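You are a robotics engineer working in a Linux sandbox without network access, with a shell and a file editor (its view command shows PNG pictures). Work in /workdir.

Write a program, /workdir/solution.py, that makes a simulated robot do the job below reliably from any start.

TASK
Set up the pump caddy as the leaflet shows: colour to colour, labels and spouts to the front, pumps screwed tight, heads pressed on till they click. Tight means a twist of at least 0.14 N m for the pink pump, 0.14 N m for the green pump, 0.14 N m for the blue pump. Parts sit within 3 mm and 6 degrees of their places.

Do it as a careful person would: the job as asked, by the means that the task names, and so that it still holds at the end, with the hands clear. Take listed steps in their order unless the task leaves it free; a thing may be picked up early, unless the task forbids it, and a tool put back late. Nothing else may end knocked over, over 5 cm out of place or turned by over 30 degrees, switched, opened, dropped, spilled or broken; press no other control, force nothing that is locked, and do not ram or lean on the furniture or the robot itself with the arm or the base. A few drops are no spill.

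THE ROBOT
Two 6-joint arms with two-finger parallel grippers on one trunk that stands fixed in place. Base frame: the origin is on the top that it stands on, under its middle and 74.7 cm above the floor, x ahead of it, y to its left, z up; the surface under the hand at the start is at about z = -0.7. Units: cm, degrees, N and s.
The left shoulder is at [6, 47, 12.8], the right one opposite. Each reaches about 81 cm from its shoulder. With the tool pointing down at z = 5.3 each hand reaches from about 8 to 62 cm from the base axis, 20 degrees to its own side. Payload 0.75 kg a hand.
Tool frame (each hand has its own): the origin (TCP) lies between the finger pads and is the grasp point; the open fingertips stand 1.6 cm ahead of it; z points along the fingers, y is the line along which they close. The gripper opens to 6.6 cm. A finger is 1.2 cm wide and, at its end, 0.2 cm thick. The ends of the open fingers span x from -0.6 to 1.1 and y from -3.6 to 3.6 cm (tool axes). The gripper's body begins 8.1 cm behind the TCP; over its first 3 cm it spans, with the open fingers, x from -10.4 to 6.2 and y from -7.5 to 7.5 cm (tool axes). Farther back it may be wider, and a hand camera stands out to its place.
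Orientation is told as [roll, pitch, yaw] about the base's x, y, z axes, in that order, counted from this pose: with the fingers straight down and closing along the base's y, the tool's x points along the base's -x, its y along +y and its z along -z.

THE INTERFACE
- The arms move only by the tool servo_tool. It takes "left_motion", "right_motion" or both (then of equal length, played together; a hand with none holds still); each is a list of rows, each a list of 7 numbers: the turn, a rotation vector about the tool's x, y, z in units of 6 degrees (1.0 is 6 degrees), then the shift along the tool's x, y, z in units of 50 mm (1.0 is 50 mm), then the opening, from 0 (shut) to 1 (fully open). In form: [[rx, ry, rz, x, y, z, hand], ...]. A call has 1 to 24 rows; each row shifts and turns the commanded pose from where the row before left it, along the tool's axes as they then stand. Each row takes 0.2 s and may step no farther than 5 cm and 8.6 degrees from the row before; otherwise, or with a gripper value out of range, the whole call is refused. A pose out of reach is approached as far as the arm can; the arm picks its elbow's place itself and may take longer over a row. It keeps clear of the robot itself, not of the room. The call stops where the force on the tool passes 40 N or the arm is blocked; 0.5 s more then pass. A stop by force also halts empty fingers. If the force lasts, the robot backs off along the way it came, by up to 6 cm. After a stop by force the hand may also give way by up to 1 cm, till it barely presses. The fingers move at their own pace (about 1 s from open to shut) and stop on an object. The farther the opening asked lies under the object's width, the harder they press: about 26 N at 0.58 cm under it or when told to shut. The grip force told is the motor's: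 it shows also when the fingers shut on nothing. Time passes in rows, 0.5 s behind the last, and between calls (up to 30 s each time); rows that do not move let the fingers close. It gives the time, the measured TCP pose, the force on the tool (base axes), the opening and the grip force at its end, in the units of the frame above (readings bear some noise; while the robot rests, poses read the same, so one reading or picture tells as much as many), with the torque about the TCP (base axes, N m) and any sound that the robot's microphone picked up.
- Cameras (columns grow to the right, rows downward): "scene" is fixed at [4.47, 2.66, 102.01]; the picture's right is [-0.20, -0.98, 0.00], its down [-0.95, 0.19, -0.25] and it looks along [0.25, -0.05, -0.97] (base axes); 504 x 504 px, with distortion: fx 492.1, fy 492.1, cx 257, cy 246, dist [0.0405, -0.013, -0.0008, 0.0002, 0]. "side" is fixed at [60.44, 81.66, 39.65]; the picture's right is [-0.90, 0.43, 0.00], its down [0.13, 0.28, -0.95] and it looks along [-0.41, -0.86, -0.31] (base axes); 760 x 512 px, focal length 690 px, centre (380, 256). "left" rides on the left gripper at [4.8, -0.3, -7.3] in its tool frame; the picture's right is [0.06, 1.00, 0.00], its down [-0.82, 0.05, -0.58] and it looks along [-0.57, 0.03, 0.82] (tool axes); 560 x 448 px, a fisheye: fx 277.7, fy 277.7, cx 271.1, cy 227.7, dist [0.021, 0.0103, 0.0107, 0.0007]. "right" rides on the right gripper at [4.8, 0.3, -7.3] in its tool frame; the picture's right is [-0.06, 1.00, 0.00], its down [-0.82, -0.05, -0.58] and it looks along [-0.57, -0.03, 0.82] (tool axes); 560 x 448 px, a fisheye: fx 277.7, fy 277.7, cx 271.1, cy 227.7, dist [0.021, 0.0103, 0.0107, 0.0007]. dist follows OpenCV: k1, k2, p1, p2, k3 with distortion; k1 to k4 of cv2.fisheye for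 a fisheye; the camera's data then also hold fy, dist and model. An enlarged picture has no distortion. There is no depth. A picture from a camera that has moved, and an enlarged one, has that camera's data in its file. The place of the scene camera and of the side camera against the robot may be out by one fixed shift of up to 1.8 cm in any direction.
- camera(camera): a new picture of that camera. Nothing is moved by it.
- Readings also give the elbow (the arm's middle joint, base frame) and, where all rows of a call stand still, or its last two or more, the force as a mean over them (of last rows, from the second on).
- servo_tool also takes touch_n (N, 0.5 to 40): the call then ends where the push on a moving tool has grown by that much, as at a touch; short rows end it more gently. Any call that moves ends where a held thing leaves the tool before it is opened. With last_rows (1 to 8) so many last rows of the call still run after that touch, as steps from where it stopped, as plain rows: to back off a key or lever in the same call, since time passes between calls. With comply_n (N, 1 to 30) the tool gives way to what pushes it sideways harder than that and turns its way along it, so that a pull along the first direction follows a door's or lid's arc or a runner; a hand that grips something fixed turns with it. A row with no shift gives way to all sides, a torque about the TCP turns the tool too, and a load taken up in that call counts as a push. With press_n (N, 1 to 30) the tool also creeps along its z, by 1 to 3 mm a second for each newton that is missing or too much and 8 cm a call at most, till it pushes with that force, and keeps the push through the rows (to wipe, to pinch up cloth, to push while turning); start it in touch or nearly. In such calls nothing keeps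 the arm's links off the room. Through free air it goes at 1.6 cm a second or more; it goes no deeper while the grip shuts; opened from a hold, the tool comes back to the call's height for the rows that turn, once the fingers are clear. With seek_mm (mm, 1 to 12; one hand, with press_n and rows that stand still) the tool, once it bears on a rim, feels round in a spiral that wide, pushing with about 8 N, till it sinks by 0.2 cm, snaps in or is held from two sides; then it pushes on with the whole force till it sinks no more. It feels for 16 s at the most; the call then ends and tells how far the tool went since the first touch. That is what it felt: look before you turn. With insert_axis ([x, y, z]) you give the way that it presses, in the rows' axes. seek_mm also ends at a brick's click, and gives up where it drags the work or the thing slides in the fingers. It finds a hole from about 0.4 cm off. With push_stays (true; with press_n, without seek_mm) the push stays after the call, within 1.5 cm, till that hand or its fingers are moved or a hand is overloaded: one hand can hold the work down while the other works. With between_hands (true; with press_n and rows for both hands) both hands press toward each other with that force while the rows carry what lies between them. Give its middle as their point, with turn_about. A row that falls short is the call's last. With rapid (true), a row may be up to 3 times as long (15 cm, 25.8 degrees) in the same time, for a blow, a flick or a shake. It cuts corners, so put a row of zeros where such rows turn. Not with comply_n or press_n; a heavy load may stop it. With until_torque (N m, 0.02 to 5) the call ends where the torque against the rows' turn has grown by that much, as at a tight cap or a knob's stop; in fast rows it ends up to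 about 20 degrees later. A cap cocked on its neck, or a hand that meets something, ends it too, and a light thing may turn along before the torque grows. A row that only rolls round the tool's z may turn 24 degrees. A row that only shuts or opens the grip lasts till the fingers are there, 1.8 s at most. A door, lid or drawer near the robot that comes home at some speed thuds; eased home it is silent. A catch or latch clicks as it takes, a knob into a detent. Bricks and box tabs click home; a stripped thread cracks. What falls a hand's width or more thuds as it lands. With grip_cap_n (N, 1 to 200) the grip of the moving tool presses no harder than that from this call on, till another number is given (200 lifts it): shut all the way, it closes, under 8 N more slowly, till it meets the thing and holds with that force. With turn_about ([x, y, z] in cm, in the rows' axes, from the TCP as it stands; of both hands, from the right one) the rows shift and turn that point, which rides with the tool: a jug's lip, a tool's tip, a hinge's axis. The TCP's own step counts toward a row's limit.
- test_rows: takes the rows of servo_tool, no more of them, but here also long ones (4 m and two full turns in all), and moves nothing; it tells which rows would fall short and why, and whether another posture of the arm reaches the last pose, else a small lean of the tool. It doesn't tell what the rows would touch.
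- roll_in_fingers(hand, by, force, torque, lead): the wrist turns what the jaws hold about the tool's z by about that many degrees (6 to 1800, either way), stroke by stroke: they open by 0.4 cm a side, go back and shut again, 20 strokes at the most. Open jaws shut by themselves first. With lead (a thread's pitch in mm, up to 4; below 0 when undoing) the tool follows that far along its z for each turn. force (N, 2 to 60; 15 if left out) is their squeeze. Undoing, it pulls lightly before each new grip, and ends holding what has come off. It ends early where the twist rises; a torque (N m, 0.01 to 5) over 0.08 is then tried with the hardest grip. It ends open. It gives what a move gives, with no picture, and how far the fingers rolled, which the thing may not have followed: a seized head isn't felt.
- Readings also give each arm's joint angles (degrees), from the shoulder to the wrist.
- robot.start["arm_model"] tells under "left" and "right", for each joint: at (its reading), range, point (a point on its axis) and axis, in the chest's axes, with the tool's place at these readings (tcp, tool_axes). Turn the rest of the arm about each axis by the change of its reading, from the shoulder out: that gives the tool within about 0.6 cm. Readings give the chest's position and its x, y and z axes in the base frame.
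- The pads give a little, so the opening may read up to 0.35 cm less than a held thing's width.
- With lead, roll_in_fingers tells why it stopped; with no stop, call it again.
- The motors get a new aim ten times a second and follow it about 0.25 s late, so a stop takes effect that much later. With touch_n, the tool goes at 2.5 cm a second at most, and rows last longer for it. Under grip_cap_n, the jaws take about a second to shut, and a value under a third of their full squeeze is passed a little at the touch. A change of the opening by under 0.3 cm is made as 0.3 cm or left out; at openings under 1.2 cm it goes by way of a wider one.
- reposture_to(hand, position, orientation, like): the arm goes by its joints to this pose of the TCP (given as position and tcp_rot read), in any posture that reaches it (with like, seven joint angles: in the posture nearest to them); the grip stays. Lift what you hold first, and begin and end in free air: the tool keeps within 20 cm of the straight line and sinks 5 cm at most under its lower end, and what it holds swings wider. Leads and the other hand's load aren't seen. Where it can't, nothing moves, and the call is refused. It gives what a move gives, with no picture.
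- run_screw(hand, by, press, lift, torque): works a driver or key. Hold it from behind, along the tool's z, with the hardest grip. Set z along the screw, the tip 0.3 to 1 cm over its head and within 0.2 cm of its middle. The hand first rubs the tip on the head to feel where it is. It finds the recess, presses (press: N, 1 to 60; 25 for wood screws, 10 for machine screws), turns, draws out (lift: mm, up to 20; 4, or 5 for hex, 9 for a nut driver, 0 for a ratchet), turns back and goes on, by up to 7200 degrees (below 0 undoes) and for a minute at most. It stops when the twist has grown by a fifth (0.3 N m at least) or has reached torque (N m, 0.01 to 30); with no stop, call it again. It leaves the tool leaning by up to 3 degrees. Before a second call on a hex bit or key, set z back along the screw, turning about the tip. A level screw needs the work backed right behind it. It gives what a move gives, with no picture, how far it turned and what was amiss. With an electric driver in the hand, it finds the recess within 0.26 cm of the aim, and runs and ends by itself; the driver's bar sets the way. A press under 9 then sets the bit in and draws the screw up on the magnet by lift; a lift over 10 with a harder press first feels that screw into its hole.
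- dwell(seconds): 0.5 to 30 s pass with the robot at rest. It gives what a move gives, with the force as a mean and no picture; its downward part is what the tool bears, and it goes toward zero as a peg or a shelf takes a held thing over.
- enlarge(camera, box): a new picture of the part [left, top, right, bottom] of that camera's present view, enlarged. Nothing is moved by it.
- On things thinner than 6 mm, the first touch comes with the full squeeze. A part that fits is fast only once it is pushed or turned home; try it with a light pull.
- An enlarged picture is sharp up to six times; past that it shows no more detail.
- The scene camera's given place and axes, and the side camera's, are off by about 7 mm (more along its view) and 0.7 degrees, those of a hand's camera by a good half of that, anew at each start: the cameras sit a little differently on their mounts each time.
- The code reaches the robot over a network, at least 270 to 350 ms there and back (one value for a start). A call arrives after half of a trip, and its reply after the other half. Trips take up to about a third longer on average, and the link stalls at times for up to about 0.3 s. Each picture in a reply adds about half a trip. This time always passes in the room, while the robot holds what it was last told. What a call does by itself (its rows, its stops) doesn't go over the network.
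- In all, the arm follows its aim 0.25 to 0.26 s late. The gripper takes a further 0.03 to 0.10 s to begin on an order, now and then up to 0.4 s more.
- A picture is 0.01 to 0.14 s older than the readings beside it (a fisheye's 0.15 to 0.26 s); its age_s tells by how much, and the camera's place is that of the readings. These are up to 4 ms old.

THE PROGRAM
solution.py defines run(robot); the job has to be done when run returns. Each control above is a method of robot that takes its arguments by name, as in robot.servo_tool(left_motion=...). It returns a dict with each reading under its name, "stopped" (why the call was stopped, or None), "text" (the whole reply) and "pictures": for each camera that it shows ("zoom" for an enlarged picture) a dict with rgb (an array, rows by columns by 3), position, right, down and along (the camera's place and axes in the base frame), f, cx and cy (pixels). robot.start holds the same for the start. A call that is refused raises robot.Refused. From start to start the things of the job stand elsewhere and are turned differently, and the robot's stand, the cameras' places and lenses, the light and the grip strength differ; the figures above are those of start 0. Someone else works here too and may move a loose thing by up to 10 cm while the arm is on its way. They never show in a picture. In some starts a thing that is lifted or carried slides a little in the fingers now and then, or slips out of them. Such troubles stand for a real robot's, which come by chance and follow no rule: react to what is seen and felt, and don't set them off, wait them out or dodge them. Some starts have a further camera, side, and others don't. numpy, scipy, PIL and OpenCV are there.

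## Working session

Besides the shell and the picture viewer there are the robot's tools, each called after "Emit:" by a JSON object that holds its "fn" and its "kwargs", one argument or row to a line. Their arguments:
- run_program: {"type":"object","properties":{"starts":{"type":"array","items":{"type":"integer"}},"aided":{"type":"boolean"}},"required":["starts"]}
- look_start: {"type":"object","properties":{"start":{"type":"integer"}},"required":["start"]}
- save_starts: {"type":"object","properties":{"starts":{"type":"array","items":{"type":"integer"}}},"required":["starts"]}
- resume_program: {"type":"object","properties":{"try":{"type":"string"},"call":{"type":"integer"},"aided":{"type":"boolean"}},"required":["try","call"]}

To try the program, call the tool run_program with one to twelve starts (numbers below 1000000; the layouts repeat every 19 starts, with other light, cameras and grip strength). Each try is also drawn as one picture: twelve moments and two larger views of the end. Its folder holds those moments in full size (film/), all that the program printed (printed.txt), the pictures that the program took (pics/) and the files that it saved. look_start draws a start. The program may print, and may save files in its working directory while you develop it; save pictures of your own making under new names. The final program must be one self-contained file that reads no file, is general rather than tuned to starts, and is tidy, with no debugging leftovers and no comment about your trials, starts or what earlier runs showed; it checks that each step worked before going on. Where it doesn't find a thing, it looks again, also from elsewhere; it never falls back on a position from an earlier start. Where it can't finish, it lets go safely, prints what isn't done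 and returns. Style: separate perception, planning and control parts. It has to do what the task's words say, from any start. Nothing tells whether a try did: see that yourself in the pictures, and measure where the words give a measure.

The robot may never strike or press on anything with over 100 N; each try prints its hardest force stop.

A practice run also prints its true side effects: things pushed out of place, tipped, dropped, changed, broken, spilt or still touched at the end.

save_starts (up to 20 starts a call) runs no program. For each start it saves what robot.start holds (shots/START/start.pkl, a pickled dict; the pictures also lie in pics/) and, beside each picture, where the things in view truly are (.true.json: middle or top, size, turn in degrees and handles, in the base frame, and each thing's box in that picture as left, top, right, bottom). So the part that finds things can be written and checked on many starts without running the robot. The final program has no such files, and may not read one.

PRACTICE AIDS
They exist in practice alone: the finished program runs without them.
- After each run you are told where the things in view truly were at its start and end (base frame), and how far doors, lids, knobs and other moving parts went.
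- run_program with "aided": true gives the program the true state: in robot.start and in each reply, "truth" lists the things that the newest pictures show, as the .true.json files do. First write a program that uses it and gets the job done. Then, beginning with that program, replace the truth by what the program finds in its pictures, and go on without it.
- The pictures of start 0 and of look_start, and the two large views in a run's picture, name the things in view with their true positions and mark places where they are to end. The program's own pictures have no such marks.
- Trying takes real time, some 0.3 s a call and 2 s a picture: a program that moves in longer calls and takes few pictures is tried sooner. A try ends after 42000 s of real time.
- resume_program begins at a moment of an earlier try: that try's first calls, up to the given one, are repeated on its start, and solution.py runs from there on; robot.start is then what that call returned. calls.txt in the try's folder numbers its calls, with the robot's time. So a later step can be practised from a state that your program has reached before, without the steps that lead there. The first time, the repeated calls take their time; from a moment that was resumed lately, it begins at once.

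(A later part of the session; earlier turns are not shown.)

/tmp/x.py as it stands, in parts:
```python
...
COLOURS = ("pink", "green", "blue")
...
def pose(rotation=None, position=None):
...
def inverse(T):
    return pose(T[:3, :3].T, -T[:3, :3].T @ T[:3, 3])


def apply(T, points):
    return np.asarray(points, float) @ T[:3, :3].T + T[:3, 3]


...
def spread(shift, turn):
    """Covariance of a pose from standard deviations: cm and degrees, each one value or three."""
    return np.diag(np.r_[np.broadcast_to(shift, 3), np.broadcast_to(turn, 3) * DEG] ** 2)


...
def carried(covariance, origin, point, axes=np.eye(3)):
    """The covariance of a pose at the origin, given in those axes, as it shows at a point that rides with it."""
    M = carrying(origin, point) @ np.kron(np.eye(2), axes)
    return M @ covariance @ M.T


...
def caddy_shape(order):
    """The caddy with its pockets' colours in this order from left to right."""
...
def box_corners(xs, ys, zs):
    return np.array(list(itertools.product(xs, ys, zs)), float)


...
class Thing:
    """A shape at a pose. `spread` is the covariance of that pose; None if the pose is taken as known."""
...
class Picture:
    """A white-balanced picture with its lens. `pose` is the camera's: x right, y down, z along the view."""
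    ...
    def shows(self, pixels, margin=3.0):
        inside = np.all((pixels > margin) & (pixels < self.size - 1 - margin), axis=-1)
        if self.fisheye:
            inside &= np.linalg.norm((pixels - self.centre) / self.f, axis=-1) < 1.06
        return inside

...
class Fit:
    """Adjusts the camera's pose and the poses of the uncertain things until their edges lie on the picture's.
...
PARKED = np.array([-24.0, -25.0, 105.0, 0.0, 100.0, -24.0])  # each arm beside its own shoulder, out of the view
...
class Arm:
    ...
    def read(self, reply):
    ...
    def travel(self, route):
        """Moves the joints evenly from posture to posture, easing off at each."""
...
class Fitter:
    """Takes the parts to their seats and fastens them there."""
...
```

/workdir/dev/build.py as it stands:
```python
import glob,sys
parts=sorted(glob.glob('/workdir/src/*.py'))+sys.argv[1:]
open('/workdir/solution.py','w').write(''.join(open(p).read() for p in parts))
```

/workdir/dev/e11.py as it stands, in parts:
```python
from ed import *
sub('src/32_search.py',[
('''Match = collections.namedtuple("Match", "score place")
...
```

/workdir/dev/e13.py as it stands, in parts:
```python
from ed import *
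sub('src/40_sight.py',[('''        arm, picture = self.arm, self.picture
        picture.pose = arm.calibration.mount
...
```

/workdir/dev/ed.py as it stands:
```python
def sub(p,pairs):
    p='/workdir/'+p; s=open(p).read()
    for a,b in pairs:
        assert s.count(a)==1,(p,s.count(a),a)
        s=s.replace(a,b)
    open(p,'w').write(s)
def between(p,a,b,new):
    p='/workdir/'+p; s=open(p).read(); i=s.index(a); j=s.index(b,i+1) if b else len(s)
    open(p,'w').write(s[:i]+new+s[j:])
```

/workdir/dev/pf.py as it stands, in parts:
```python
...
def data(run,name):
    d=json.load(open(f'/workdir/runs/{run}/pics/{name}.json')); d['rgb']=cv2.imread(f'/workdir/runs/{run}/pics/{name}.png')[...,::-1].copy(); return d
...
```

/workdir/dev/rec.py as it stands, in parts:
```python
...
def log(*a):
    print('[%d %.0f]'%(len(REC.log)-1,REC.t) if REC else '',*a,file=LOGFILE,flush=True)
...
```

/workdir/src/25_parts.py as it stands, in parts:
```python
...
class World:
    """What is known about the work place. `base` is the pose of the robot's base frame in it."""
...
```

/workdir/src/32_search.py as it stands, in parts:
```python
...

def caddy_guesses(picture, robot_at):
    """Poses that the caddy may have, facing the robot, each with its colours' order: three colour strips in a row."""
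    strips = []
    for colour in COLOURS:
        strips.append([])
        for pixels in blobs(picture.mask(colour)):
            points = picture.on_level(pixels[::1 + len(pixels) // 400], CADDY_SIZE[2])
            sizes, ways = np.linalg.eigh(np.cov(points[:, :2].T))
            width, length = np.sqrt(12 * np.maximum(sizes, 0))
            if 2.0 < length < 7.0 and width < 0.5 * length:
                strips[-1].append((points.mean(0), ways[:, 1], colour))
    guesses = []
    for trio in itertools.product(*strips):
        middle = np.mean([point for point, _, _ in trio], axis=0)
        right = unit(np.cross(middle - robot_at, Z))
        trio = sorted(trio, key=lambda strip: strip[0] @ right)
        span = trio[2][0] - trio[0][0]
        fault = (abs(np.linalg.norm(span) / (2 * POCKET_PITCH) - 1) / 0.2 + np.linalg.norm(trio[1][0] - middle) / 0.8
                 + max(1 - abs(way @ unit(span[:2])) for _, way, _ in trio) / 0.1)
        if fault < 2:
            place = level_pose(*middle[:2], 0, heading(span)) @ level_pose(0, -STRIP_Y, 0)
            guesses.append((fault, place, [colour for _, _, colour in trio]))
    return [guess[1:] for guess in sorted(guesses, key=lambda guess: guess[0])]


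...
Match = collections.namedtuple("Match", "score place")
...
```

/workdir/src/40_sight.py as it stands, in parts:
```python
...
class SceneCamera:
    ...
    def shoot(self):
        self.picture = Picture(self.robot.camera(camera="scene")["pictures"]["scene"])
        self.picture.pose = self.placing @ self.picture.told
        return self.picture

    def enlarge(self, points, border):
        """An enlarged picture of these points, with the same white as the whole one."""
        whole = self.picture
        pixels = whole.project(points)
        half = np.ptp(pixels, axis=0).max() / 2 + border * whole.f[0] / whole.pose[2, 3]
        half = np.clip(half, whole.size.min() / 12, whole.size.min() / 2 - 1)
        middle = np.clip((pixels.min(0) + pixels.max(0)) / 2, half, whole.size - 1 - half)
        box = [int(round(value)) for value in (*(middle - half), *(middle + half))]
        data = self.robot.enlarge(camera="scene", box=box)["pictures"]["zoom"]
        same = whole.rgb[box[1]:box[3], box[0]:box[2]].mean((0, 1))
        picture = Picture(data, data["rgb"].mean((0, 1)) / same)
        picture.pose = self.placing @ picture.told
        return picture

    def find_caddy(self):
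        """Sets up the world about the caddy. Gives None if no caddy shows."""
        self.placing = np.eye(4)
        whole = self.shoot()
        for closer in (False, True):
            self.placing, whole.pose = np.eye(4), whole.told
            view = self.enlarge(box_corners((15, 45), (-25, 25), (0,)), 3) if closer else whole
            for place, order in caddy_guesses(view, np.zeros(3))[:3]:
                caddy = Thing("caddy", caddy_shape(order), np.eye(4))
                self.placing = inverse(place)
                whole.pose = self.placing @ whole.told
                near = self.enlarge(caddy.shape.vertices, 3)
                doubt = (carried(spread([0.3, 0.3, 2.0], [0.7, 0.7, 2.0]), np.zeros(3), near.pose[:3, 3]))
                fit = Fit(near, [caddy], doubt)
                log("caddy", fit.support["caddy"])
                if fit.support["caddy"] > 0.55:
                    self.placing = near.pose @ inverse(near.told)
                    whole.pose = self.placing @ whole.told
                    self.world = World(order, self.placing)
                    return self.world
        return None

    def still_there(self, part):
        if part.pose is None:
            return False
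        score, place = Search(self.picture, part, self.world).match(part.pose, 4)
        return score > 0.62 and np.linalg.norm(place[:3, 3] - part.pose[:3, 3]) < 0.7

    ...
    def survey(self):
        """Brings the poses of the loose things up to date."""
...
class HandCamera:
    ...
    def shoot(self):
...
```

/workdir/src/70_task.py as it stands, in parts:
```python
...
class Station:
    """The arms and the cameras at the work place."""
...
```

View /workdir/v/a.png

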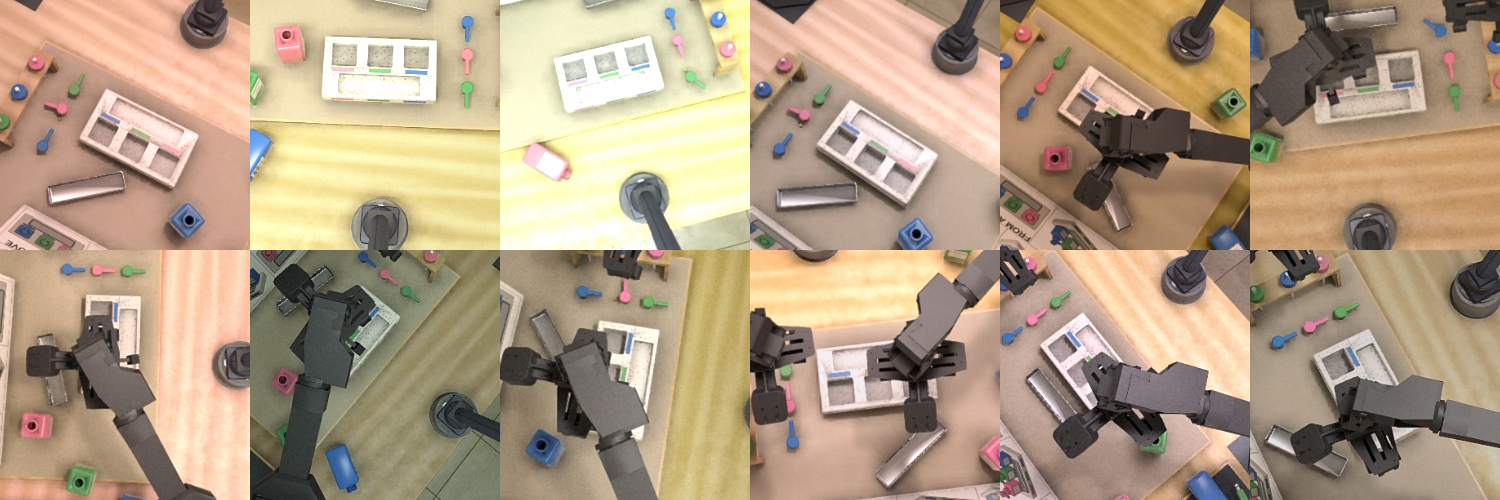

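```bash
cd /workdir/dev && python3 - <<'E'
from ed import sub
sub('src/32_search.py',[('''def caddy_guesses(picture, robot_at):
    """Poses that the caddy may have, facing the robot, each with its colours' order: three colour strips in a row."""
''','''def caddy_guesses(picture, robot_at, bleached=False):
    """Poses that the caddy may have, facing the robot, each with its colours' order: three colour strips in a row.

    With `bleached`, one of them need not show, as in a glaring light.
    """
'''),
('''    guesses = []
    for trio in itertools.product(*strips):
''','''    trios, guesses = list(itertools.product(*strips)), []
    for k, colour in enumerate(COLOURS) if bleached else ():
        trios += [(a, b, (a[0] + share * (b[0] - a[0]), a[1], colour))
                  for a, b in itertools.product(strips[k - 1], strips[k - 2]) for share in (-1, 0.5, 2)]
    for trio in trios:
''')])
s=open('/workdir/src/40_sight.py').read()
a=s.index('    def find_caddy(self):'); b=s.index('    def still_there(self')
s=s[:a]+'''    def fit_caddy(self, place, order):
        """Fits the caddy near a pose in the base frame. Gives the support and the placing that goes with it."""
        caddy, fits = Thing("caddy", caddy_shape(order), np.eye(4)), []
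        self.set_placing(inverse(place))
        near = self.enlarge(caddy.shape.vertices, 3)
        for shift, turn in ((0.3, 2.0), (1.5, 4.0)):
            near.pose = self.placing @ near.told
            doubt = carried(spread([shift, shift, 2.0], [0.7, 0.7, turn]), np.zeros(3), near.pose[:3, 3])
            fits.append(Match(Fit(near, [caddy], doubt).support["caddy"], near.pose @ inverse(near.told)))
        log("caddy", [round(fit.score, 2) for fit in fits], place[:3, 3], order)
        return fits[1] if fits[1].score > fits[0].score + 0.08 else fits[0]

    def find_caddy(self):
        """Sets up the world about the caddy, by the help of the other cameras if need be. Gives None if none shows."""
        self.placing = np.eye(4)
        views = [self.shoot(), self.enlarge(box_corners((15, 45), (-25, 25), (0,)), 3, own_white=True)]
        views += [Picture(data) for name, data in self.robot.start["pictures"].items() if name != "scene"]
        for bleached, view in itertools.product((False, True), views):
            guesses = caddy_guesses(view, np.zeros(3), bleached)[:6]
            fits = [(*self.fit_caddy(place, order), order) for place, order in guesses]
            support, placing, order = max(fits, key=lambda fit: fit[0], default=(0.0, None, None))
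            if support > 0.55:
                self.set_placing(placing)
                self.world = World(order, placing)
                return self.world
        return None

'''+s[b:]
open('/workdir/src/40_sight.py','w').write(s)
sub('src/40_sight.py',[('''        self.picture.pose = self.placing @ self.picture.told
        return self.picture

    def enlarge(self, points, border):
        """An enlarged picture of these points, with the same white as the whole one."""
''','''        self.set_placing(self.placing)
        return self.picture

    def set_placing(self, placing):
        self.placing, self.picture.pose = placing, placing @ self.picture.told

    def enlarge(self, points, border, own_white=False):
        """An enlarged picture of these points, as a rule with the same white as the whole one."""
'''),
('''Picture(data, data["rgb"].mean((0, 1)) / same)''','''Picture(data, None if own_white else data["rgb"].mean((0, 1)) / same)''')])
E
cat > findtest.py <<'E'

def _run(robot):
    st=Station(robot)
    for arm in st.arms: arm.travel([PARKED])
    sc=st.scene; W=sc.find_caddy(); log('FOUND',W and inverse(W.base)[:3,3]); P=sc.placing
    sc.survey()
    for p in W.parts: log('PART',p.name,None if p.pose is None else apply(inverse(W.base)@p.pose,p.middle))
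    sc.placing=np.eye(4)
    views={'whole':sc.shoot(),'zoom':sc.enlarge(box_corners((15,45),(-25,25),(0,)),3,own_white=True)}
    views.update({n:Picture(d) for n,d in robot.start['pictures'].items() if n!='scene'})
    for n,v in views.items():
        for b in (False,True) if n in('whole','zoom') else (False,):
            g=caddy_guesses(v,np.zeros(3),b); r=[]
            for place,order in g[:6]:
                s,pl=sc.fit_caddy(place,order); r.append('%.2f/%.1f/%s'%(s,np.linalg.norm((inverse(pl)-inverse(P))[:2,3]),''.join(c[0] for c in order)))
            log('VIEW',n,b,len(g),*r)
E
cd ..; python3 dev/build.py dev/rec.py dev/findtest.py; grep -h "\] caddy 0" runs/0{24,26,29}_*/log.txt | awk '{printf "%.2f ",$4}'
```

```text
0.94 1.00 0.95 0.99 0.95 0.94 0.96 0.99 1.00 0.94 0.94 0.95 0.95 0.98 0.95 0.91 0.11 0.95 0.95 0.12 0.96 0.99 0.15 0.92 0.96 0.95 0.96 0.96 0.99 0.96 0.95 0.94 0.87 0.95 0.96 0.95 0.96 0.94 0.92 
```

Emit:
{"fn": "run_program", "kwargs": {
  "starts": [441,213,413,397]
}}

```text
start 441: the program ran to its end; ended at 43 s after 41 calls; force stops 0; side effects: none; picture: runs/035_start441/film.png
truly, at the start (base frame, cm): pink shampoo bottle middle [44.1, 30.8, 6.0], turned -133.0 degrees; green conditioner bottle middle [23.8, 29.1, 6.0], turned -144.0 degrees; blue body wash bottle middle [41.2, 16.8, 6.0], turned 163.0 degrees; drip trough middle [45.6, -3.9, 1.8], turned 132.0 degrees; pink pump middle [29.4, -25.3, 7.0], turned -87.0 degrees; pink pump head middle [34.2, -18.8, 1.9], turned 12.0 degrees; green pump middle [43.4, -24.5, 7.0], turned -87.0 degrees; green pump head middle [27.5, -17.4, 1.9], turned -87.0 degrees; blue pump middle [36.4, -24.9, 7.0], turned -87.0 degrees; blue pump head middle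 [41.5, -16.6, 1.9], turned -87.0 degrees; pump caddy middle [31.1, 0.3, 2.6], turned -87.0 degrees; caddy work board middle [47.0, 1.2, 4.5], turned -87.0 degrees; caddy leaflet middle [63.6, 8.1, 14.0], turned -87.0 degrees; orange coupling middle [30.7, 42.1, 1.6], turned -95.0 degrees; green coupling middle [21.3, 41.6, 1.6], turned -95.0 degrees; inlet block middle [47.1, 46.8, 4.7], turned -87.0 degrees
truly, at the end (base frame, cm): pink shampoo bottle middle [44.1, 30.8, 6.0], turned -133.0 degrees; green conditioner bottle middle [23.8, 29.1, 6.0], turned -144.0 degrees; blue body wash bottle middle [41.2, 16.8, 6.0], turned 163.0 degrees; drip trough middle [45.6, -3.9, 1.8], turned 132.0 degrees; pink pump middle [29.4, -25.3, 7.0], turned -87.0 degrees; pink pump head middle [34.2, -18.8, 1.9], turned 12.0 degrees; green pump middle [43.4, -24.5, 7.0], turned -87.0 degrees; green pump head middle [27.5, -17.4, 1.9], turned -87.0 degrees; blue pump middle [36.4, -24.9, 7.0], turned -87.0 degrees; blue pump head middle [41.5, -16.6, 1.9], turned -87.0 degrees; blue coupling middle [25.7, 47.9, 1.6], turned -95.0 degrees; blue pyjama shorts middle [38.0, -60.3, 3.2], its own corners (two of the hem, then the upper outer ends) [[37.2, -65.1, 0.0], [49.0, -63.9, 0.0], [49.8, -52.9, 0.3], [34.7, -51.2, 0.2]], the middle of its top edge [45.5, -57.7, 0.0], 19% lying open; pink coupling middle [35.1, 48.4, 1.6], turned -95.0 degrees; orange coupling middle [30.7, 42.1, 1.6], turned -95.0 degrees; green coupling middle [21.3, 41.6, 1.6], turned -95.0 degrees; dosing pump middle [44.6, 68.7, 6.2], turned -87.0 degrees

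start 213: the program ran to its end; ended at 37 s after 38 calls; force stops 0; side effects: none; picture: runs/035_start213/film.png
truly, at the start (base frame, cm): pink shampoo bottle middle [44.0, 30.8, 6.0], turned -133.0 degrees; green conditioner bottle middle [23.8, 29.1, 6.0], turned -144.0 degrees; blue body wash bottle middle [41.2, 16.8, 6.0], turned 163.0 degrees; drip trough middle [45.6, -3.9, 1.8], turned 132.0 degrees; pink pump middle [29.4, -25.3, 7.0], turned -87.0 degrees; pink pump head middle [34.2, -18.8, 1.9], turned 12.0 degrees; green pump middle [43.4, -24.5, 7.0], turned -87.0 degrees; green pump head middle [27.5, -17.4, 1.9], turned -87.0 degrees; blue pump middle [36.4, -24.9, 7.0], turned -87.0 degrees; blue pump head middle [41.5, -16.6, 1.9], turned -87.0 degrees; pump caddy middle [31.1, 0.3, 2.6], turned -87.0 degrees; caddy work board middle [47.0, 1.2, 4.5], turned -87.0 degrees; caddy leaflet middle [63.6, 8.1, 14.0], turned -87.0 degrees; orange coupling middle [30.7, 42.1, 1.6], turned -95.0 degrees; green coupling middle [21.3, 41.6, 1.6], turned -95.0 degrees; inlet block middle [47.0, 46.8, 4.7], turned -87.0 degrees
truly, at the end (base frame, cm): pink shampoo bottle middle [44.0, 30.8, 6.0], turned -133.0 degrees; green conditioner bottle middle [23.8, 29.1, 6.0], turned -144.0 degrees; blue body wash bottle middle [41.2, 16.8, 6.0], turned 163.0 degrees; drip trough middle [45.6, -3.9, 1.8], turned 132.0 degrees; pink pump middle [29.4, -25.3, 7.0], turned -87.0 degrees; pink pump head middle [34.2, -18.8, 1.9], turned 12.0 degrees; green pump middle [43.4, -24.5, 7.0], turned -87.0 degrees; green pump head middle [27.5, -17.4, 1.9], turned -87.0 degrees; blue pump middle [36.4, -24.9, 7.0], turned -87.0 degrees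; blue pump head middle [41.5, -16.6, 1.9], turned -87.0 degrees; blue coupling middle [25.7, 47.9, 1.6], turned -95.0 degrees; blue pyjama shorts middle [38.0, -60.3, 3.2], its own corners (two of the hem, then the upper outer ends) [[37.2, -65.1, 0.0], [49.0, -63.9, 0.0], [49.8, -52.9, 0.3], [34.7, -51.2, 0.2]], the middle of its top edge [45.5, -57.7, 0.0], 19% lying open; pink coupling middle [35.1, 48.4, 1.6], turned -95.0 degrees; orange coupling middle [30.7, 42.1, 1.6], turned -95.0 degrees; green coupling middle [21.3, 41.6, 1.6], turned -95.0 degrees; dosing pump middle [44.6, 68.7, 6.2], turned -87.0 degrees

start 413: the program ran to its end; ended at 35 s after 39 calls; force stops 0; side effects: none; picture: runs/035_start413/film.png
truly, at the start (base frame, cm): pink shampoo bottle middle [12.9, 17.7, 1.5], turned 133.0 degrees; green conditioner bottle middle [36.3, 27.4, 5.2], turned -176.0 degrees; blue body wash bottle middle [45.5, 28.4, 5.2], turned -60.0 degrees; drip trough middle [47.5, -7.9, 0.9], turned -90.0 degrees; pink pump middle [24.3, -25.8, 6.1], turned -93.0 degrees; pink pump head middle [30.2, -18.1, 1.1], turned -93.0 degrees; green pump middle [38.3, -26.4, 6.1], turned -93.0 degrees; green pump head middle [21.3, -19.0, 1.1], turned -55.0 degrees; blue pump middle [31.3, -26.1, 6.1], turned -93.0 degrees; blue pump head middle [37.2, -18.4, 1.1], turned -93.0 degrees; pump caddy middle [28.4, -0.5, 1.7], turned -93.0 degrees; caddy work board middle [44.4, -1.2, 3.7], turned -93.0 degrees; caddy leaflet middle [61.5, 4.1, 13.2], turned -93.0 degrees; orange coupling middle [32.2, 41.2, 0.7], turned -101.0 degrees; green coupling middle [22.8, 41.6, 0.7], turned -101.0 degrees; inlet block middle [48.9, 44.2, 3.8],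 turned -93.0 degrees
truly, at the end (base frame, cm): pink shampoo bottle middle [12.9, 17.7, 1.5], turned 133.0 degrees; green conditioner bottle middle [36.3, 27.4, 5.2], turned -176.0 degrees; blue body wash bottle middle [45.5, 28.4, 5.2], turned -60.0 degrees; drip trough middle [47.5, -7.9, 0.9], turned -90.0 degrees; pink pump middle [24.3, -25.8, 6.1], turned -93.0 degrees; pink pump head middle [30.2, -18.1, 1.1], turned -93.0 degrees; green pump middle [38.3, -26.4, 6.1], turned -93.0 degrees; green pump head middle [21.3, -19.0, 1.1], turned -55.0 degrees; blue pump middle [31.3, -26.1, 6.1], turned -93.0 degrees; blue pump head middle [37.2, -18.4, 1.1], turned -93.0 degrees; blue pyjama shorts middle [29.4, -61.5, 2.3], its own corners (two of the hem, then the upper outer ends) [[28.2, -66.2, -0.9], [40.0, -66.1, -0.9], [41.9, -55.3, -0.5], [27.1, -52.1, -0.7]], the middle of its top edge [37.2, -59.7, -0.8], 19% lying open; blue coupling middle [27.8, 47.4, 0.7], turned -101.0 degrees; pink coupling middle [37.2, 46.9, 0.7], turned -101.0 degrees; green coupling middle [22.8, 41.6, 0.7], turned -101.0 degrees; orange coupling middle [32.2, 41.2, 0.7], turned -101.0 degrees; dosing pump middle [48.6, 66.2, 5.4], turned -93.0 degrees

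start 397: the program ran to its end; ended at 38 s after 41 calls; force stops 0; side effects: none; picture: runs/035_start397/film.png
truly, at the start (base frame, cm): pink shampoo bottle middle [33.9, 20.1, 5.5], turned 11.0 degrees; green conditioner bottle middle [25.0, 27.9, 5.5], turned -19.0 degrees; blue body wash bottle middle [11.2, 26.2, 1.8], turned -25.0 degrees; drip trough middle [47.2, 1.0, 1.3], turned 82.0 degrees; pink pump middle [28.5, -23.5, 6.5], turned -88.0 degrees; pink pump head middle [33.8, -15.3, 1.4], turned -88.0 degrees; green pump middle [42.5, -23.1, 6.5], turned -88.0 degrees; green pump head middle [26.8, -15.5, 1.4], turned -88.0 degrees; blue pump middle [35.5, -23.3, 6.5], turned -88.0 degrees; blue pump head middle [40.8, -15.1, 1.4], turned -88.0 degrees; pump caddy middle [30.8, 2.1, 2.1], turned -88.0 degrees; caddy work board middle [46.8, 2.6, 4.0], turned -88.0 degrees; caddy leaflet middle [63.5, 9.0, 13.5], turned -88.0 degrees; orange coupling middle [31.5, 43.9, 1.1], turned -96.0 degrees; blue pyjama shorts middle [36.2, -58.7, 2.7], its own corners (two of the hem, then the upper outer ends) [[35.3, -63.5, -0.5], [47.1, -62.5, -0.5], [48.2, -51.6, -0.2], [33.2, -49.5, -0.3]], the middle of its top edge [43.8, -56.3, -0.5], 19% lying open; green coupling middle [22.1, 43.6, 1.1], turned -96.0 degrees
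truly, at the end (base frame, cm): pink shampoo bottle middle [33.9, 20.1, 5.5], turned 11.0 degrees; green conditioner bottle middle [25.0, 27.9, 5.5], turned -19.0 degrees; blue body wash bottle middle [11.2, 26.2, 1.8], turned -25.0 degrees; drip trough middle [47.2, 1.0, 1.3], turned 82.0 degrees; pink pump middle [28.5, -23.5, 6.5], turned -88.0 degrees; pink pump head middle [33.8, -15.3, 1.4], turned -88.0 degrees; green pump middle [42.5, -23.1, 6.5], turned -88.0 degrees; green pump head middle [26.8, -15.5, 1.4], turned -88.0 degrees; blue pump middle [35.5, -23.3, 6.5], turned -88.0 degrees; blue pump head middle [40.8, -15.1, 1.4], turned -88.0 degrees; blue pyjama shorts middle [36.2, -58.7, 2.7], its own corners (two of the hem, then the upper outer ends) [[35.3, -63.5, -0.5], [47.1, -62.5, -0.5], [48.2, -51.6, -0.2], [33.2, -49.5, -0.3]], the middle of its top edge [43.8, -56.3, -0.5], 19% lying open; blue coupling middle [26.6, 49.8, 1.1], turned -96.0 degrees; pink coupling middle [36.0, 50.0, 1.1], turned -96.0 degrees; green coupling middle [22.1, 43.6, 1.1], turned -96.0 degrees; orange coupling middle [31.5, 43.9, 1.1], turned -96.0 degrees; dosing pump middle [46.1, 70.1, 5.7], turned -88.0 degrees
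```

```bash
cd /workdir; for s in 441 213 413 397; do echo == $s; grep -E "FOUND|VIEW|PART|Error" runs/032_start$s/log.txt | cut -d' ' -f3- | cut -c1-150; done
```

```text
== 441
== 213
== 413
== 397grep: runs/032_start441/log.txt: No such file or directory
grep: runs/032_start213/log.txt: No such file or directory
grep: runs/032_start413/log.txt: No such file or directory
grep: runs/032_start397/log.txt: No such file or directory
```

```bash
cd /workdir; for s in 441 213 413 397; do echo == $s; grep -E "FOUND|VIEW|PART|Error" runs/035_start$s/log.txt | cut -d' ' -f3- | cut -c1-150 | sed 's/PART//' | tr -s ' ' | paste -sd';'; done
```

```text
== 441
FOUND [31.79 2.10 -1.66]; trough [46.33 -2.09 -0.58]; pink bottle [ 44.77 32.47 4.33]; green bottle [ 24.55 30.79 3.90]; blue bottle [ 41.92 18.55 4.01]; pink pump [ 30.20 -23.51 7.54]; green pump [ 44.16 -22.73 7.67]; blue pump [ 37.18 -23.12 7.59]; pink head [ 35.02 -17.02 -0.65]; green head [ 28.32 -15.61 -0.67]; blue head [ 42.28 -14.83 -0.53];VIEW whole False 0;VIEW whole True 5 0.60/7.2/gbp 0.95/0.0/pgb 0.12/17.4/bpg 0.60/7.2/gbp 0.17/11.9/bgp;VIEW zoom False 1 0.94/0.0/pgb;VIEW zoom True 9 0.54/7.2/bpg 0.95/0.0/pgb 0.95/0.0/pgb 0.60/7.2/gbp 0.94/0.0/pgb 0.95/0.0/pgb;VIEW right False 1 0.95/0.0/pgb;VIEW left False 2 0.28/3.0/pgb 0.00/60.9/pgb;VIEW side False 2 0.95/0.0/pgb 0.10/7.3/pgb
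== 213
FOUND [31.35 1.39 -0.31]; trough [45.84 -2.92 0.84]; pink bottle [ 44.49 31.67 5.47]; green bottle [ 24.19 30.14 4.96]; blue bottle [ 41.55 17.76 5.28]; pink pump [ 29.52 -24.19 8.96]; green pump [ 43.48 -23.53 9.14]; blue pump [ 36.50 -23.86 9.05]; pink head [ 34.43 -17.73 0.82]; green head [ 27.73 -16.29 0.69]; blue head [ 41.71 -15.61 0.90];VIEW whole False 0;VIEW whole True 2 0.13/17.7/bpg 0.13/12.6/bgp;VIEW zoom False 1 0.98/0.0/pgb;VIEW zoom True 9 0.99/0.0/pgb 0.98/0.0/pgb 0.57/7.2/bpg 0.98/0.0/pgb 0.59/7.2/gbp 0.98/0.0/pgb;VIEW right False 1 0.98/0.0/pgb;VIEW left False 2 0.98/0.0/pgb 0.00/68.6/pgb;VIEW side False 2 0.98/0.0/pgb 0.59/7.2/gbp
== 413
FOUND [ 27.73 2.74 0.83]; trough [46.79 -4.45 2.08]; pink bottle None; green bottle [ 35.25 30.69 6.44]; blue bottle [ 44.48 31.74 6.52]; pink pump [ 23.89 -22.74 10.04]; green pump [ 37.80 -23.13 10.20]; blue pump [ 30.86 -22.93 10.12]; pink head [ 29.67 -14.85 1.90]; green head [ 20.87 -15.90 1.81]; blue head [ 36.65 -15.06 1.96];VIEW whole False 0;VIEW whole True 7 0.49/7.2/gbp 0.86/0.0/pgb 0.12/18.4/bpg 0.09/20.5/gbp 0.11/38.2/bgp 0.09/13.2/bpg;VIEW zoom False 1 0.86/0.0/pgb;VIEW zoom True 9 0.50/7.2/gbp 0.87/0.0/pgb 0.86/0.0/pgb 0.87/0.0/pgb 0.48/7.2/bpg 0.86/0.0/pgb;VIEW right False 1 0.85/0.0/pgb;VIEW left False 2 0.86/0.0/pgb 0.06/69.1/pgb;VIEW side False 4 0.86/0.0/pgb 0.20/7.9/pgb 0.19/26.2/pgb 0.14/38.4/gpb
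== 397
FOUND [33.62 1.16 -0.60]; trough [ 49.96 0.21 0.75]; pink bottle [ 36.49 19.21 4.76]; green bottle [ 27.54 26.89 4.52]; blue bottle [ 13.87 25.17 0.43]; pink pump [ 31.54 -24.43 8.81]; green pump [ 45.45 -23.84 9.07]; blue pump [ 38.48 -24.13 8.97]; pink head [ 36.83 -16.22 0.64]; green head [ 29.85 -16.51 0.53]; blue head [ 43.80 -15.94 0.76];VIEW whole False 1 0.14/18.2/bpg;VIEW whole True 11 0.04/35.1/bgp 0.06/32.1/pbg 0.08/33.8/gpb 0.10/40.6/pbg 0.09/33.9/gpb 0.06/26.7/bgp;VIEW zoom False 2 0.92/0.0/pgb 0.16/18.2/bpg;VIEW zoom True 12 0.92/0.0/pgb 0.54/7.2/bpg 0.93/0.0/pgb 0.93/0.0/pgb 0.55/7.2/gbp 0.92/0.0/pgb;VIEW right False 2 0.93/0.0/pgb 0.20/18.0/bpg;VIEW left False 1 0.15/2.9/pgb;VIEW side False 1 0.92/0.0/pgb
```

```bash
cd /workdir; grep -h "\] caddy [01]" runs/0{17,18,19,21,22,23,24,26,27,28,29,30,31}_*/log.txt 2>/dev/null | awk '$4>0.3{printf "%.2f\n",$4}' | sort | head -4 | paste -s; cd dev; python3 - <<'E'
from ed import sub
sub('src/40_sight.py',[('''            if support > 0.55:
                self.set_placing(placing)''','''            if support > 0.7:
                self.set_placing(placing)''')])
E
cat > weak.py <<'E'

_held=Fitter.click_held
def _weak(self,arm,end):
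    if arm.held.colour!='green': self.CLICK_FORCES=(6,)
    try: _held(self,arm,end)
    finally: self.CLICK_FORCES=Fitter.CLICK_FORCES
Fitter.click_held=_weak
_above=Fitter.click_from_above
def _ab(self,arm,head,grip):
    log('THUMB',head.name,grip.lean); _above(self,arm,head,grip)
Fitter.click_from_above=_ab
E
cd ..; python3 dev/final.py /tmp/x.py; python3 dev/build.py dev/rec.py dev/weak.py
```

```text
0.87	0.88	0.88	0.88
lines 2727 leftovers []
long []
unused ['_']
 unused in turn_told_by {'points'}
 unused in steady {'place'}
 unused in shows_to {'eye', 'others'}
 unused in look_round {'eye'}
```

Emit:
{"fn": "run_program", "kwargs": {
  "starts": [441,443,413,444,445,446]
}}

```text
start 441: the program ran to its end; ended at 1685 s after 790 calls; force stops 0; side effects: none; picture: runs/036_start441/film.png
truly, at the start (base frame, cm): pink shampoo bottle middle [44.1, 30.8, 6.0], turned -133.0 degrees; green conditioner bottle middle [23.8, 29.1, 6.0], turned -144.0 degrees; blue body wash bottle middle [41.2, 16.8, 6.0], turned 163.0 degrees; drip trough middle [45.6, -3.9, 1.8], turned 132.0 degrees; pink pump middle [29.4, -25.3, 7.0], turned -87.0 degrees; pink pump head middle [34.2, -18.8, 1.9], turned 12.0 degrees; green pump middle [43.4, -24.5, 7.0], turned -87.0 degrees; green pump head middle [27.5, -17.4, 1.9], turned -87.0 degrees; blue pump middle [36.4, -24.9, 7.0], turned -87.0 degrees; blue pump head middle [41.5, -16.6, 1.9], turned -87.0 degrees; pump caddy middle [31.1, 0.3, 2.6], turned -87.0 degrees; caddy work board middle [47.0, 1.2, 4.5], turned -87.0 degrees; caddy leaflet middle [63.6, 8.1, 14.0], turned -87.0 degrees; orange coupling middle [30.7, 42.1, 1.6], turned -95.0 degrees; green coupling middle [21.3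, 41.6, 1.6], turned -95.0 degrees; inlet block middle [47.1, 46.8, 4.7], turned -87.0 degrees
truly, at the end (base frame, cm): pink shampoo bottle middle [33.2, 7.7, 6.8], turned -88.0 degrees; green conditioner bottle middle [33.6, 0.5, 6.8], turned -87.0 degrees; blue body wash bottle middle [34.0, -6.7, 6.8], turned -89.0 degrees; drip trough middle [27.6, 0.1, 4.4], turned 93.0 degrees; pink pump middle [33.2, 7.7, 8.6], turned -94.0 degrees; pink pump head middle [31.8, 7.7, 14.3], turned -87.0 degrees; green pump middle [33.6, 0.5, 8.6], turned -63.0 degrees; green pump head middle [32.1, 0.4, 14.3], turned -87.0 degrees; blue pump middle [34.0, -6.7, 8.6], turned -51.0 degrees; blue pump head middle [32.6, -6.8, 14.4], turned -88.0 degrees; blue pyjama shorts middle [38.0, -60.3, 3.2], its own corners (two of the hem, then the upper outer ends) [[37.2, -65.1, 0.0], [49.0, -63.9, 0.0], [49.8, -52.9, 0.3], [34.7, -51.2, 0.2]], the middle of its top edge [45.5, -57.7, 0.0], 19% lying open; blue coupling middle [25.7, 47.9, 1.6], turned -95.0 degrees; pink coupling middle [35.1, 48.4, 1.6], turned -95.0 degrees; orange coupling middle [30.7, 42.1, 1.6], turned -95.0 degrees; green coupling middle [21.3, 41.6, 1.6], turned -95.0 degrees; inlet block middle [47.1, 46.8, 4.7], turned -87.0 degrees
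Setback: the pink head is not where it was.
Setback: no arm can bring the pink head to its place.
Setback: no arm can bring the pink head to its place.
Setback: no arm can bring the pink head to its place.
The pump caddy is set up. Twist read on the pumps: pink 0.31, green 0.25, blue 0.27 N m.

start 443: the program ran to its end; ended at 1302 s after 696 calls; force stops 0; side effects: none; picture: runs/036_start443/film.png
truly, at the start (base frame, cm): pink shampoo bottle middle [49.3, 28.0, 5.5], turned 33.0 degrees; green conditioner bottle middle [7.8, 28.2, 4.6], turned 69.0 degrees; blue body wash bottle middle [35.3, 33.9, 5.5], turned 109.0 degrees; drip trough middle [46.3, 12.1, 1.2], turned 125.0 degrees; pink pump middle [26.7, -17.5, 6.4], turned -92.0 degrees; pink pump head middle [32.6, -9.7, 1.4], turned -92.0 degrees; green pump middle [40.7, -18.0, 6.4], turned -92.0 degrees; green pump head middle [25.6, -9.4, 1.4], turned -92.0 degrees; blue pump middle [33.7, -17.8, 6.4], turned -92.0 degrees; blue pump head middle [39.6, -10.0, 1.4], turned -92.0 degrees; pump caddy middle [30.7, 7.9, 2.0], turned -92.0 degrees; caddy work board middle [46.7, 7.2, 4.0], turned -92.0 degrees; caddy leaflet middle [63.8, 12.5, 13.5], turned -92.0 degrees; orange coupling middle [34.3, 49.5, 1.0], turned -100.0 degrees; green coupling middle [24.9, 49.9, 1.0], turned -100.0 degrees
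truly, at the end (base frame, cm): pink shampoo bottle middle [33.6, 15.0, 6.3], turned -93.0 degrees; green conditioner bottle middle [33.3, 7.8, 6.3], turned -93.0 degrees; blue body wash bottle middle [33.1, 0.6, 6.3], turned -92.0 degrees; drip trough middle [27.4, 8.0, 3.8], turned 88.0 degrees; pink pump middle [33.6, 15.0, 8.1], turned 152.0 degrees; pink pump head middle [32.2, 15.1, 13.9], turned -92.0 degrees; green pump middle [33.3, 7.8, 8.1], turned -102.0 degrees; green pump head middle [31.8, 7.9, 13.8], turned -93.0 degrees; blue pump middle [33.1, 0.6, 8.1], turned -72.0 degrees; blue pump head middle [31.7, 0.6, 13.8], turned -92.0 degrees; blue pyjama shorts middle [32.0, -53.1, 2.6], its own corners (two of the hem, then the upper outer ends) [[30.8, -57.8, -0.5], [42.6, -57.8, -0.5], [44.4, -46.9, -0.2], [29.6, -43.7, -0.4]], the middle of its top edge [39.7, -51.3, -0.5], 19% lying open; blue coupling middle [29.9, 55.7, 1.0], turned -100.0 degrees; green coupling middle [24.9, 49.9, 1.0], turned -100.0 degrees; orange coupling middle [34.3, 49.5, 1.0], turned -100.0 degrees; pink coupling middle [39.3, 55.3, 1.0], turned -100.0 degrees; inlet block middle [51.0, 52.6, 4.1], turned -92.0 degrees
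The pump caddy is set up. Twist read on the pumps: pink 0.29, green 0.27, blue 0.30 N m.

start 413: the program ran to its end; ended at 1327 s after 751 calls; force stops 0; side effects: none; picture: runs/036_start413/film.png
truly, at the start (base frame, cm): pink shampoo bottle middle [12.9, 17.7, 1.5], turned 133.0 degrees; green conditioner bottle middle [36.3, 27.4, 5.2], turned -176.0 degrees; blue body wash bottle middle [45.5, 28.4, 5.2], turned -60.0 degrees; drip trough middle [47.5, -7.9, 0.9], turned -90.0 degrees; pink pump middle [24.3, -25.8, 6.1], turned -93.0 degrees; pink pump head middle [30.2, -18.1, 1.1], turned -93.0 degrees; green pump middle [38.3, -26.4, 6.1], turned -93.0 degrees; green pump head middle [21.3, -19.0, 1.1], turned -55.0 degrees; blue pump middle [31.3, -26.1, 6.1], turned -93.0 degrees; blue pump head middle [37.2, -18.4, 1.1], turned -93.0 degrees; pump caddy middle [28.4, -0.5, 1.7], turned -93.0 degrees; caddy work board middle [44.4, -1.2, 3.7], turned -93.0 degrees; caddy leaflet middle [61.5, 4.1, 13.2], turned -93.0 degrees; orange coupling middle [32.2, 41.2, 0.7], turned -101.0 degrees; green coupling middle [22.8, 41.6, 0.7], turned -101.0 degrees; inlet block middle [48.9, 44.2, 3.8], turned -93.0 degrees
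truly, at the end (base frame, cm): pink shampoo bottle middle [31.4, 6.6, 6.0], turned -92.0 degrees; green conditioner bottle middle [31.0, -0.6, 6.0], turned -94.0 degrees; blue body wash bottle middle [30.7, -7.8, 6.0], turned -94.0 degrees; drip trough middle [24.9, -0.2, 3.5], turned -93.0 degrees; pink pump middle [31.4, 6.6, 7.8], turned -54.0 degrees; pink pump head middle [29.9, 6.7, 13.5], turned -92.0 degrees; green pump middle [31.0, -0.6, 7.8], turned -57.0 degrees; green pump head middle [29.5, -0.6, 13.5], turned -92.0 degrees; blue pump middle [30.7, -7.8, 7.8], turned -57.0 degrees; blue pump head middle [29.2, -7.9, 13.6], turned -92.0 degrees; blue pyjama shorts middle [29.4, -61.5, 2.3], its own corners (two of the hem, then the upper outer ends) [[28.2, -66.2, -0.9], [40.0, -66.1, -0.9], [41.9, -55.3, -0.5], [27.1, -52.1, -0.7]], the middle of its top edge [37.2, -59.7, -0.8], 19% lying open; blue coupling middle [27.8, 47.4, 0.7], turned -101.0 degrees; pink coupling middle [37.2, 46.9, 0.7], turned -101.0 degrees; green coupling middle [22.8, 41.6, 0.7], turned -101.0 degrees; orange coupling middle [32.2, 41.2, 0.7], turned -101.0 degrees; dosing pump middle [48.6, 66.2, 5.4], turned -93.0 degrees
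The pump caddy is set up. Twist read on the pumps: pink 0.25, green 0.29, blue 0.29 N m.

start 444: the program ran to its end; ended at 1227 s after 659 calls; force stops 0; side effects: none; picture: runs/036_start444/film.png
truly, at the start (base frame, cm): pink shampoo bottle middle [45.6, 13.7, 6.1], turned 2.0 degrees; green conditioner bottle middle [22.2, 23.2, 6.1], turned -179.0 degrees; blue body wash bottle middle [38.5, 12.1, 6.1], turned 76.0 degrees; drip trough middle [41.5, -4.6, 1.9], turned -94.0 degrees; pink pump middle [22.2, -28.9, 7.1], turned -94.0 degrees; pink pump head middle [28.3, -21.3, 2.0], turned -94.0 degrees; green pump middle [36.2, -29.8, 7.1], turned -94.0 degrees; green pump head middle [21.3, -20.8, 2.0], turned -94.0 degrees; blue pump middle [29.2, -29.4, 7.1], turned -94.0 degrees; blue pump head middle [36.3, -20.3, 2.0], turned 117.0 degrees; pump caddy middle [27.0, -3.6, 2.7], turned -94.0 degrees; caddy work board middle [43.0, -4.8, 4.6], turned -94.0 degrees; caddy leaflet middle [60.2, 0.1, 14.1], turned -94.0 degrees; orange coupling middle [31.8, 37.9, 1.7], turned -102.0 degrees; blue pyjama shorts middle [26.5, -64.7, 3.2], its own corners (two of the hem, then the upper outer ends) [[25.1, -69.3, 0.1], [36.9, -69.6, 0.1], [39.1, -58.8, 0.4], [24.3, -55.2, 0.3]], the middle of its top edge [34.3, -63.1, 0.1], 19% lying open; green coupling middle [22.4, 38.5, 1.7], turned -102.0 degrees
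truly, at the end (base frame, cm): pink shampoo bottle middle [30.1, 3.4, 6.9], turned -95.0 degrees; green conditioner bottle middle [29.6, -3.9, 6.9], turned -94.0 degrees; blue body wash bottle middle [29.1, -11.0, 6.9], turned -96.0 degrees; drip trough middle [23.5, -3.3, 4.5], turned -94.0 degrees; pink pump middle [30.1, 3.4, 8.7], turned -64.0 degrees; pink pump head middle [28.7, 3.5, 14.4], turned -94.0 degrees; green pump middle [29.6, -3.9, 8.7], turned -48.0 degrees; green pump head middle [28.1, -3.9, 14.4], turned -92.0 degrees; blue pump middle [29.1, -11.0, 8.7], turned -61.0 degrees; blue pump head middle [27.6, -11.0, 14.4], turned -94.0 degrees; blue pyjama shorts middle [26.5, -64.7, 3.2], its own corners (two of the hem, then the upper outer ends) [[25.1, -69.3, 0.1], [36.9, -69.6, 0.1], [39.1, -58.8, 0.4], [24.3, -55.2, 0.3]], the middle of its top edge [34.3, -63.1, 0.1], 19% lying open; blue coupling middle [27.5, 44.2, 1.7], turned -102.0 degrees; pink coupling middle [36.9, 43.5, 1.7], turned -102.0 degrees; green coupling middle [22.4, 38.5, 1.7], turned -102.0 degrees; orange coupling middle [31.8, 37.9, 1.7], turned -102.0 degrees; doser work board middle [47.8, 64.1, 2.9], turned -94.0 degrees
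The pump caddy is set up. Twist read on the pumps: pink 0.28, green 0.26, blue 0.25 N m.

start 445: the program ran to its end; ended at 1160 s after 622 calls; force stops 0; side effects: none; picture: runs/036_start445/film.png
truly, at the start (base frame, cm): pink shampoo bottle middle [45.6, 17.5, 5.2], turned -110.0 degrees; green conditioner bottle middle [32.9, 9.5, 5.2], turned 138.0 degrees; blue body wash bottle middle [13.7, 23.3, 4.3], turned 43.0 degrees; drip trough middle [44.0, -5.9, 0.9], turned 77.0 degrees; pink pump middle [21.9, -32.5, 6.1], turned -94.0 degrees; pink pump head middle [28.0, -24.9, 1.1], turned -94.0 degrees; green pump middle [35.8, -33.6, 6.1], turned -94.0 degrees; green pump head middle [21.0, -24.4, 1.1], turned -94.0 degrees; blue pump middle [28.9, -33.0, 6.1], turned -94.0 degrees; blue pump head middle [35.0, -25.5, 1.1], turned -94.0 degrees; pump caddy middle [26.8, -7.3, 1.7], turned -94.0 degrees; caddy work board middle [42.8, -8.5, 3.7], turned -94.0 degrees; caddy leaflet middle [60.1, -3.9, 13.2], turned -94.0 degrees; orange coupling middle [32.0, 34.2, 0.7], turned -103.0 degrees; green coupling middle [22.6, 34.9, 0.7], turned -103.0 degrees
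truly, at the end (base frame, cm): pink shampoo bottle middle [30.0, -0.4, 6.0], turned -94.0 degrees; green conditioner bottle middle [29.4, -7.6, 6.0], turned -95.0 degrees; blue body wash bottle middle [28.8, -14.7, 6.0], turned -96.0 degrees; drip trough middle [23.5, -6.9, 3.5], turned 86.0 degrees; pink pump middle [30.0, -0.4, 7.8], turned -64.0 degrees; pink pump head middle [28.6, -0.3, 13.5], turned -95.0 degrees; green pump middle [29.4, -7.6, 7.8], turned -87.0 degrees; green pump head middle [27.9, -7.4, 13.5], turned -94.0 degrees; blue pump middle [28.8, -14.7, 7.8], turned -76.0 degrees; blue pump head middle [27.4, -14.6, 13.5], turned -95.0 degrees; blue pyjama shorts middle [25.8, -68.3, 2.3], its own corners (two of the hem, then the upper outer ends) [[24.4, -73.0, -0.9], [36.3, -73.3, -0.8], [38.5, -62.6, -0.5], [23.8, -58.8, -0.7]], the middle of its top edge [33.6, -66.8, -0.8], 19% lying open; blue coupling middle [27.7, 40.5, 0.7], turned -103.0 degrees; dosing pump middle [49.2, 58.7, 5.4], turned -94.0 degrees; pink coupling middle [37.1, 39.8, 0.7], turned -103.0 degrees; green coupling middle [22.6, 34.9, 0.7], turned -103.0 degrees; orange coupling middle [32.0, 34.2, 0.7], turned -103.0 degrees
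The pump caddy is set up. Twist read on the pumps: pink 0.29, green 0.29, blue 0.25 N m.

start 446: the program ran to its end; ended at 1196 s after 650 calls; force stops 0; side effects: none; picture: runs/036_start446/film.png
truly, at the start (base frame, cm): pink shampoo bottle middle [44.6, 11.6, 6.0], turned 172.0 degrees; green conditioner bottle middle [35.3, 23.0, 6.0], turned -108.0 degrees; blue body wash bottle middle [26.1, 32.4, 3.2], turned 165.0 degrees; drip trough middle [41.9, -0.9, 1.7], turned 101.0 degrees; pink pump middle [23.4, -30.8, 6.9], turned -94.0 degrees; pink pump head middle [29.5, -23.2, 1.9], turned -94.0 degrees; green pump middle [37.3, -31.8, 6.9], turned -94.0 degrees; green pump head middle [22.5, -22.7, 1.9], turned -94.0 degrees; blue pump middle [30.3, -31.3, 6.9], turned -94.0 degrees; blue pump head middle [36.5, -23.7, 1.9], turned -94.0 degrees; pump caddy middle [28.3, -5.5, 2.5], turned -94.0 degrees; caddy work board middle [44.2, -6.7, 4.5], turned -94.0 degrees; caddy leaflet middle [61.5, -2.0, 14.0], turned -94.0 degrees; orange coupling middle [33.3, 35.9, 1.5], turned -103.0 degrees; green coupling middle [23.7, 36.7, 1.5], turned -108.0 degrees; inlet block middle [50.1, 38.4, 4.6], turned -94.0 degrees
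truly, at the end (base frame, cm): pink shampoo bottle middle [31.4, 1.4, 6.8], turned -94.0 degrees; green conditioner bottle middle [30.8, -5.8, 6.8], turned -96.0 degrees; blue body wash bottle middle [30.4, -12.9, 6.8], turned -95.0 degrees; drip trough middle [24.8, -5.4, 4.3], turned 86.0 degrees; pink pump middle [31.4, 1.4, 8.6], turned -87.0 degrees; pink pump head middle [29.9, 1.5, 14.3], turned -94.0 degrees; green pump middle [30.8, -5.8, 8.6], turned -71.0 degrees; green pump head middle [29.3, -5.7, 14.3], turned -94.0 degrees; blue pump middle [30.4, -12.9, 8.6], turned -72.0 degrees; blue pump head middle [28.9, -12.8, 14.3], turned -95.0 degrees; blue pyjama shorts middle [27.4, -66.6, 3.1], its own corners (two of the hem, then the upper outer ends) [[26.0, -71.2, 0.0], [37.9, -71.6, 0.0], [40.0, -60.8, 0.3], [25.3, -57.1, 0.1]], the middle of its top edge [35.2, -65.0, 0.0], 19% lying open; blue coupling middle [29.0, 42.3, 1.5], turned -103.0 degrees; pink coupling middle [38.4, 41.6, 1.5], turned -103.0 degrees; green coupling middle [23.6, 36.7, 1.5], turned -45.0 degrees; dosing pump middle [50.5, 60.5, 6.2], turned -94.0 degrees; orange coupling middle [33.3, 35.9, 1.5], turned -103.0 degrees
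The pump caddy is set up. Twist read on the pumps: pink 0.25, green 0.29, blue 0.29 N m.
```

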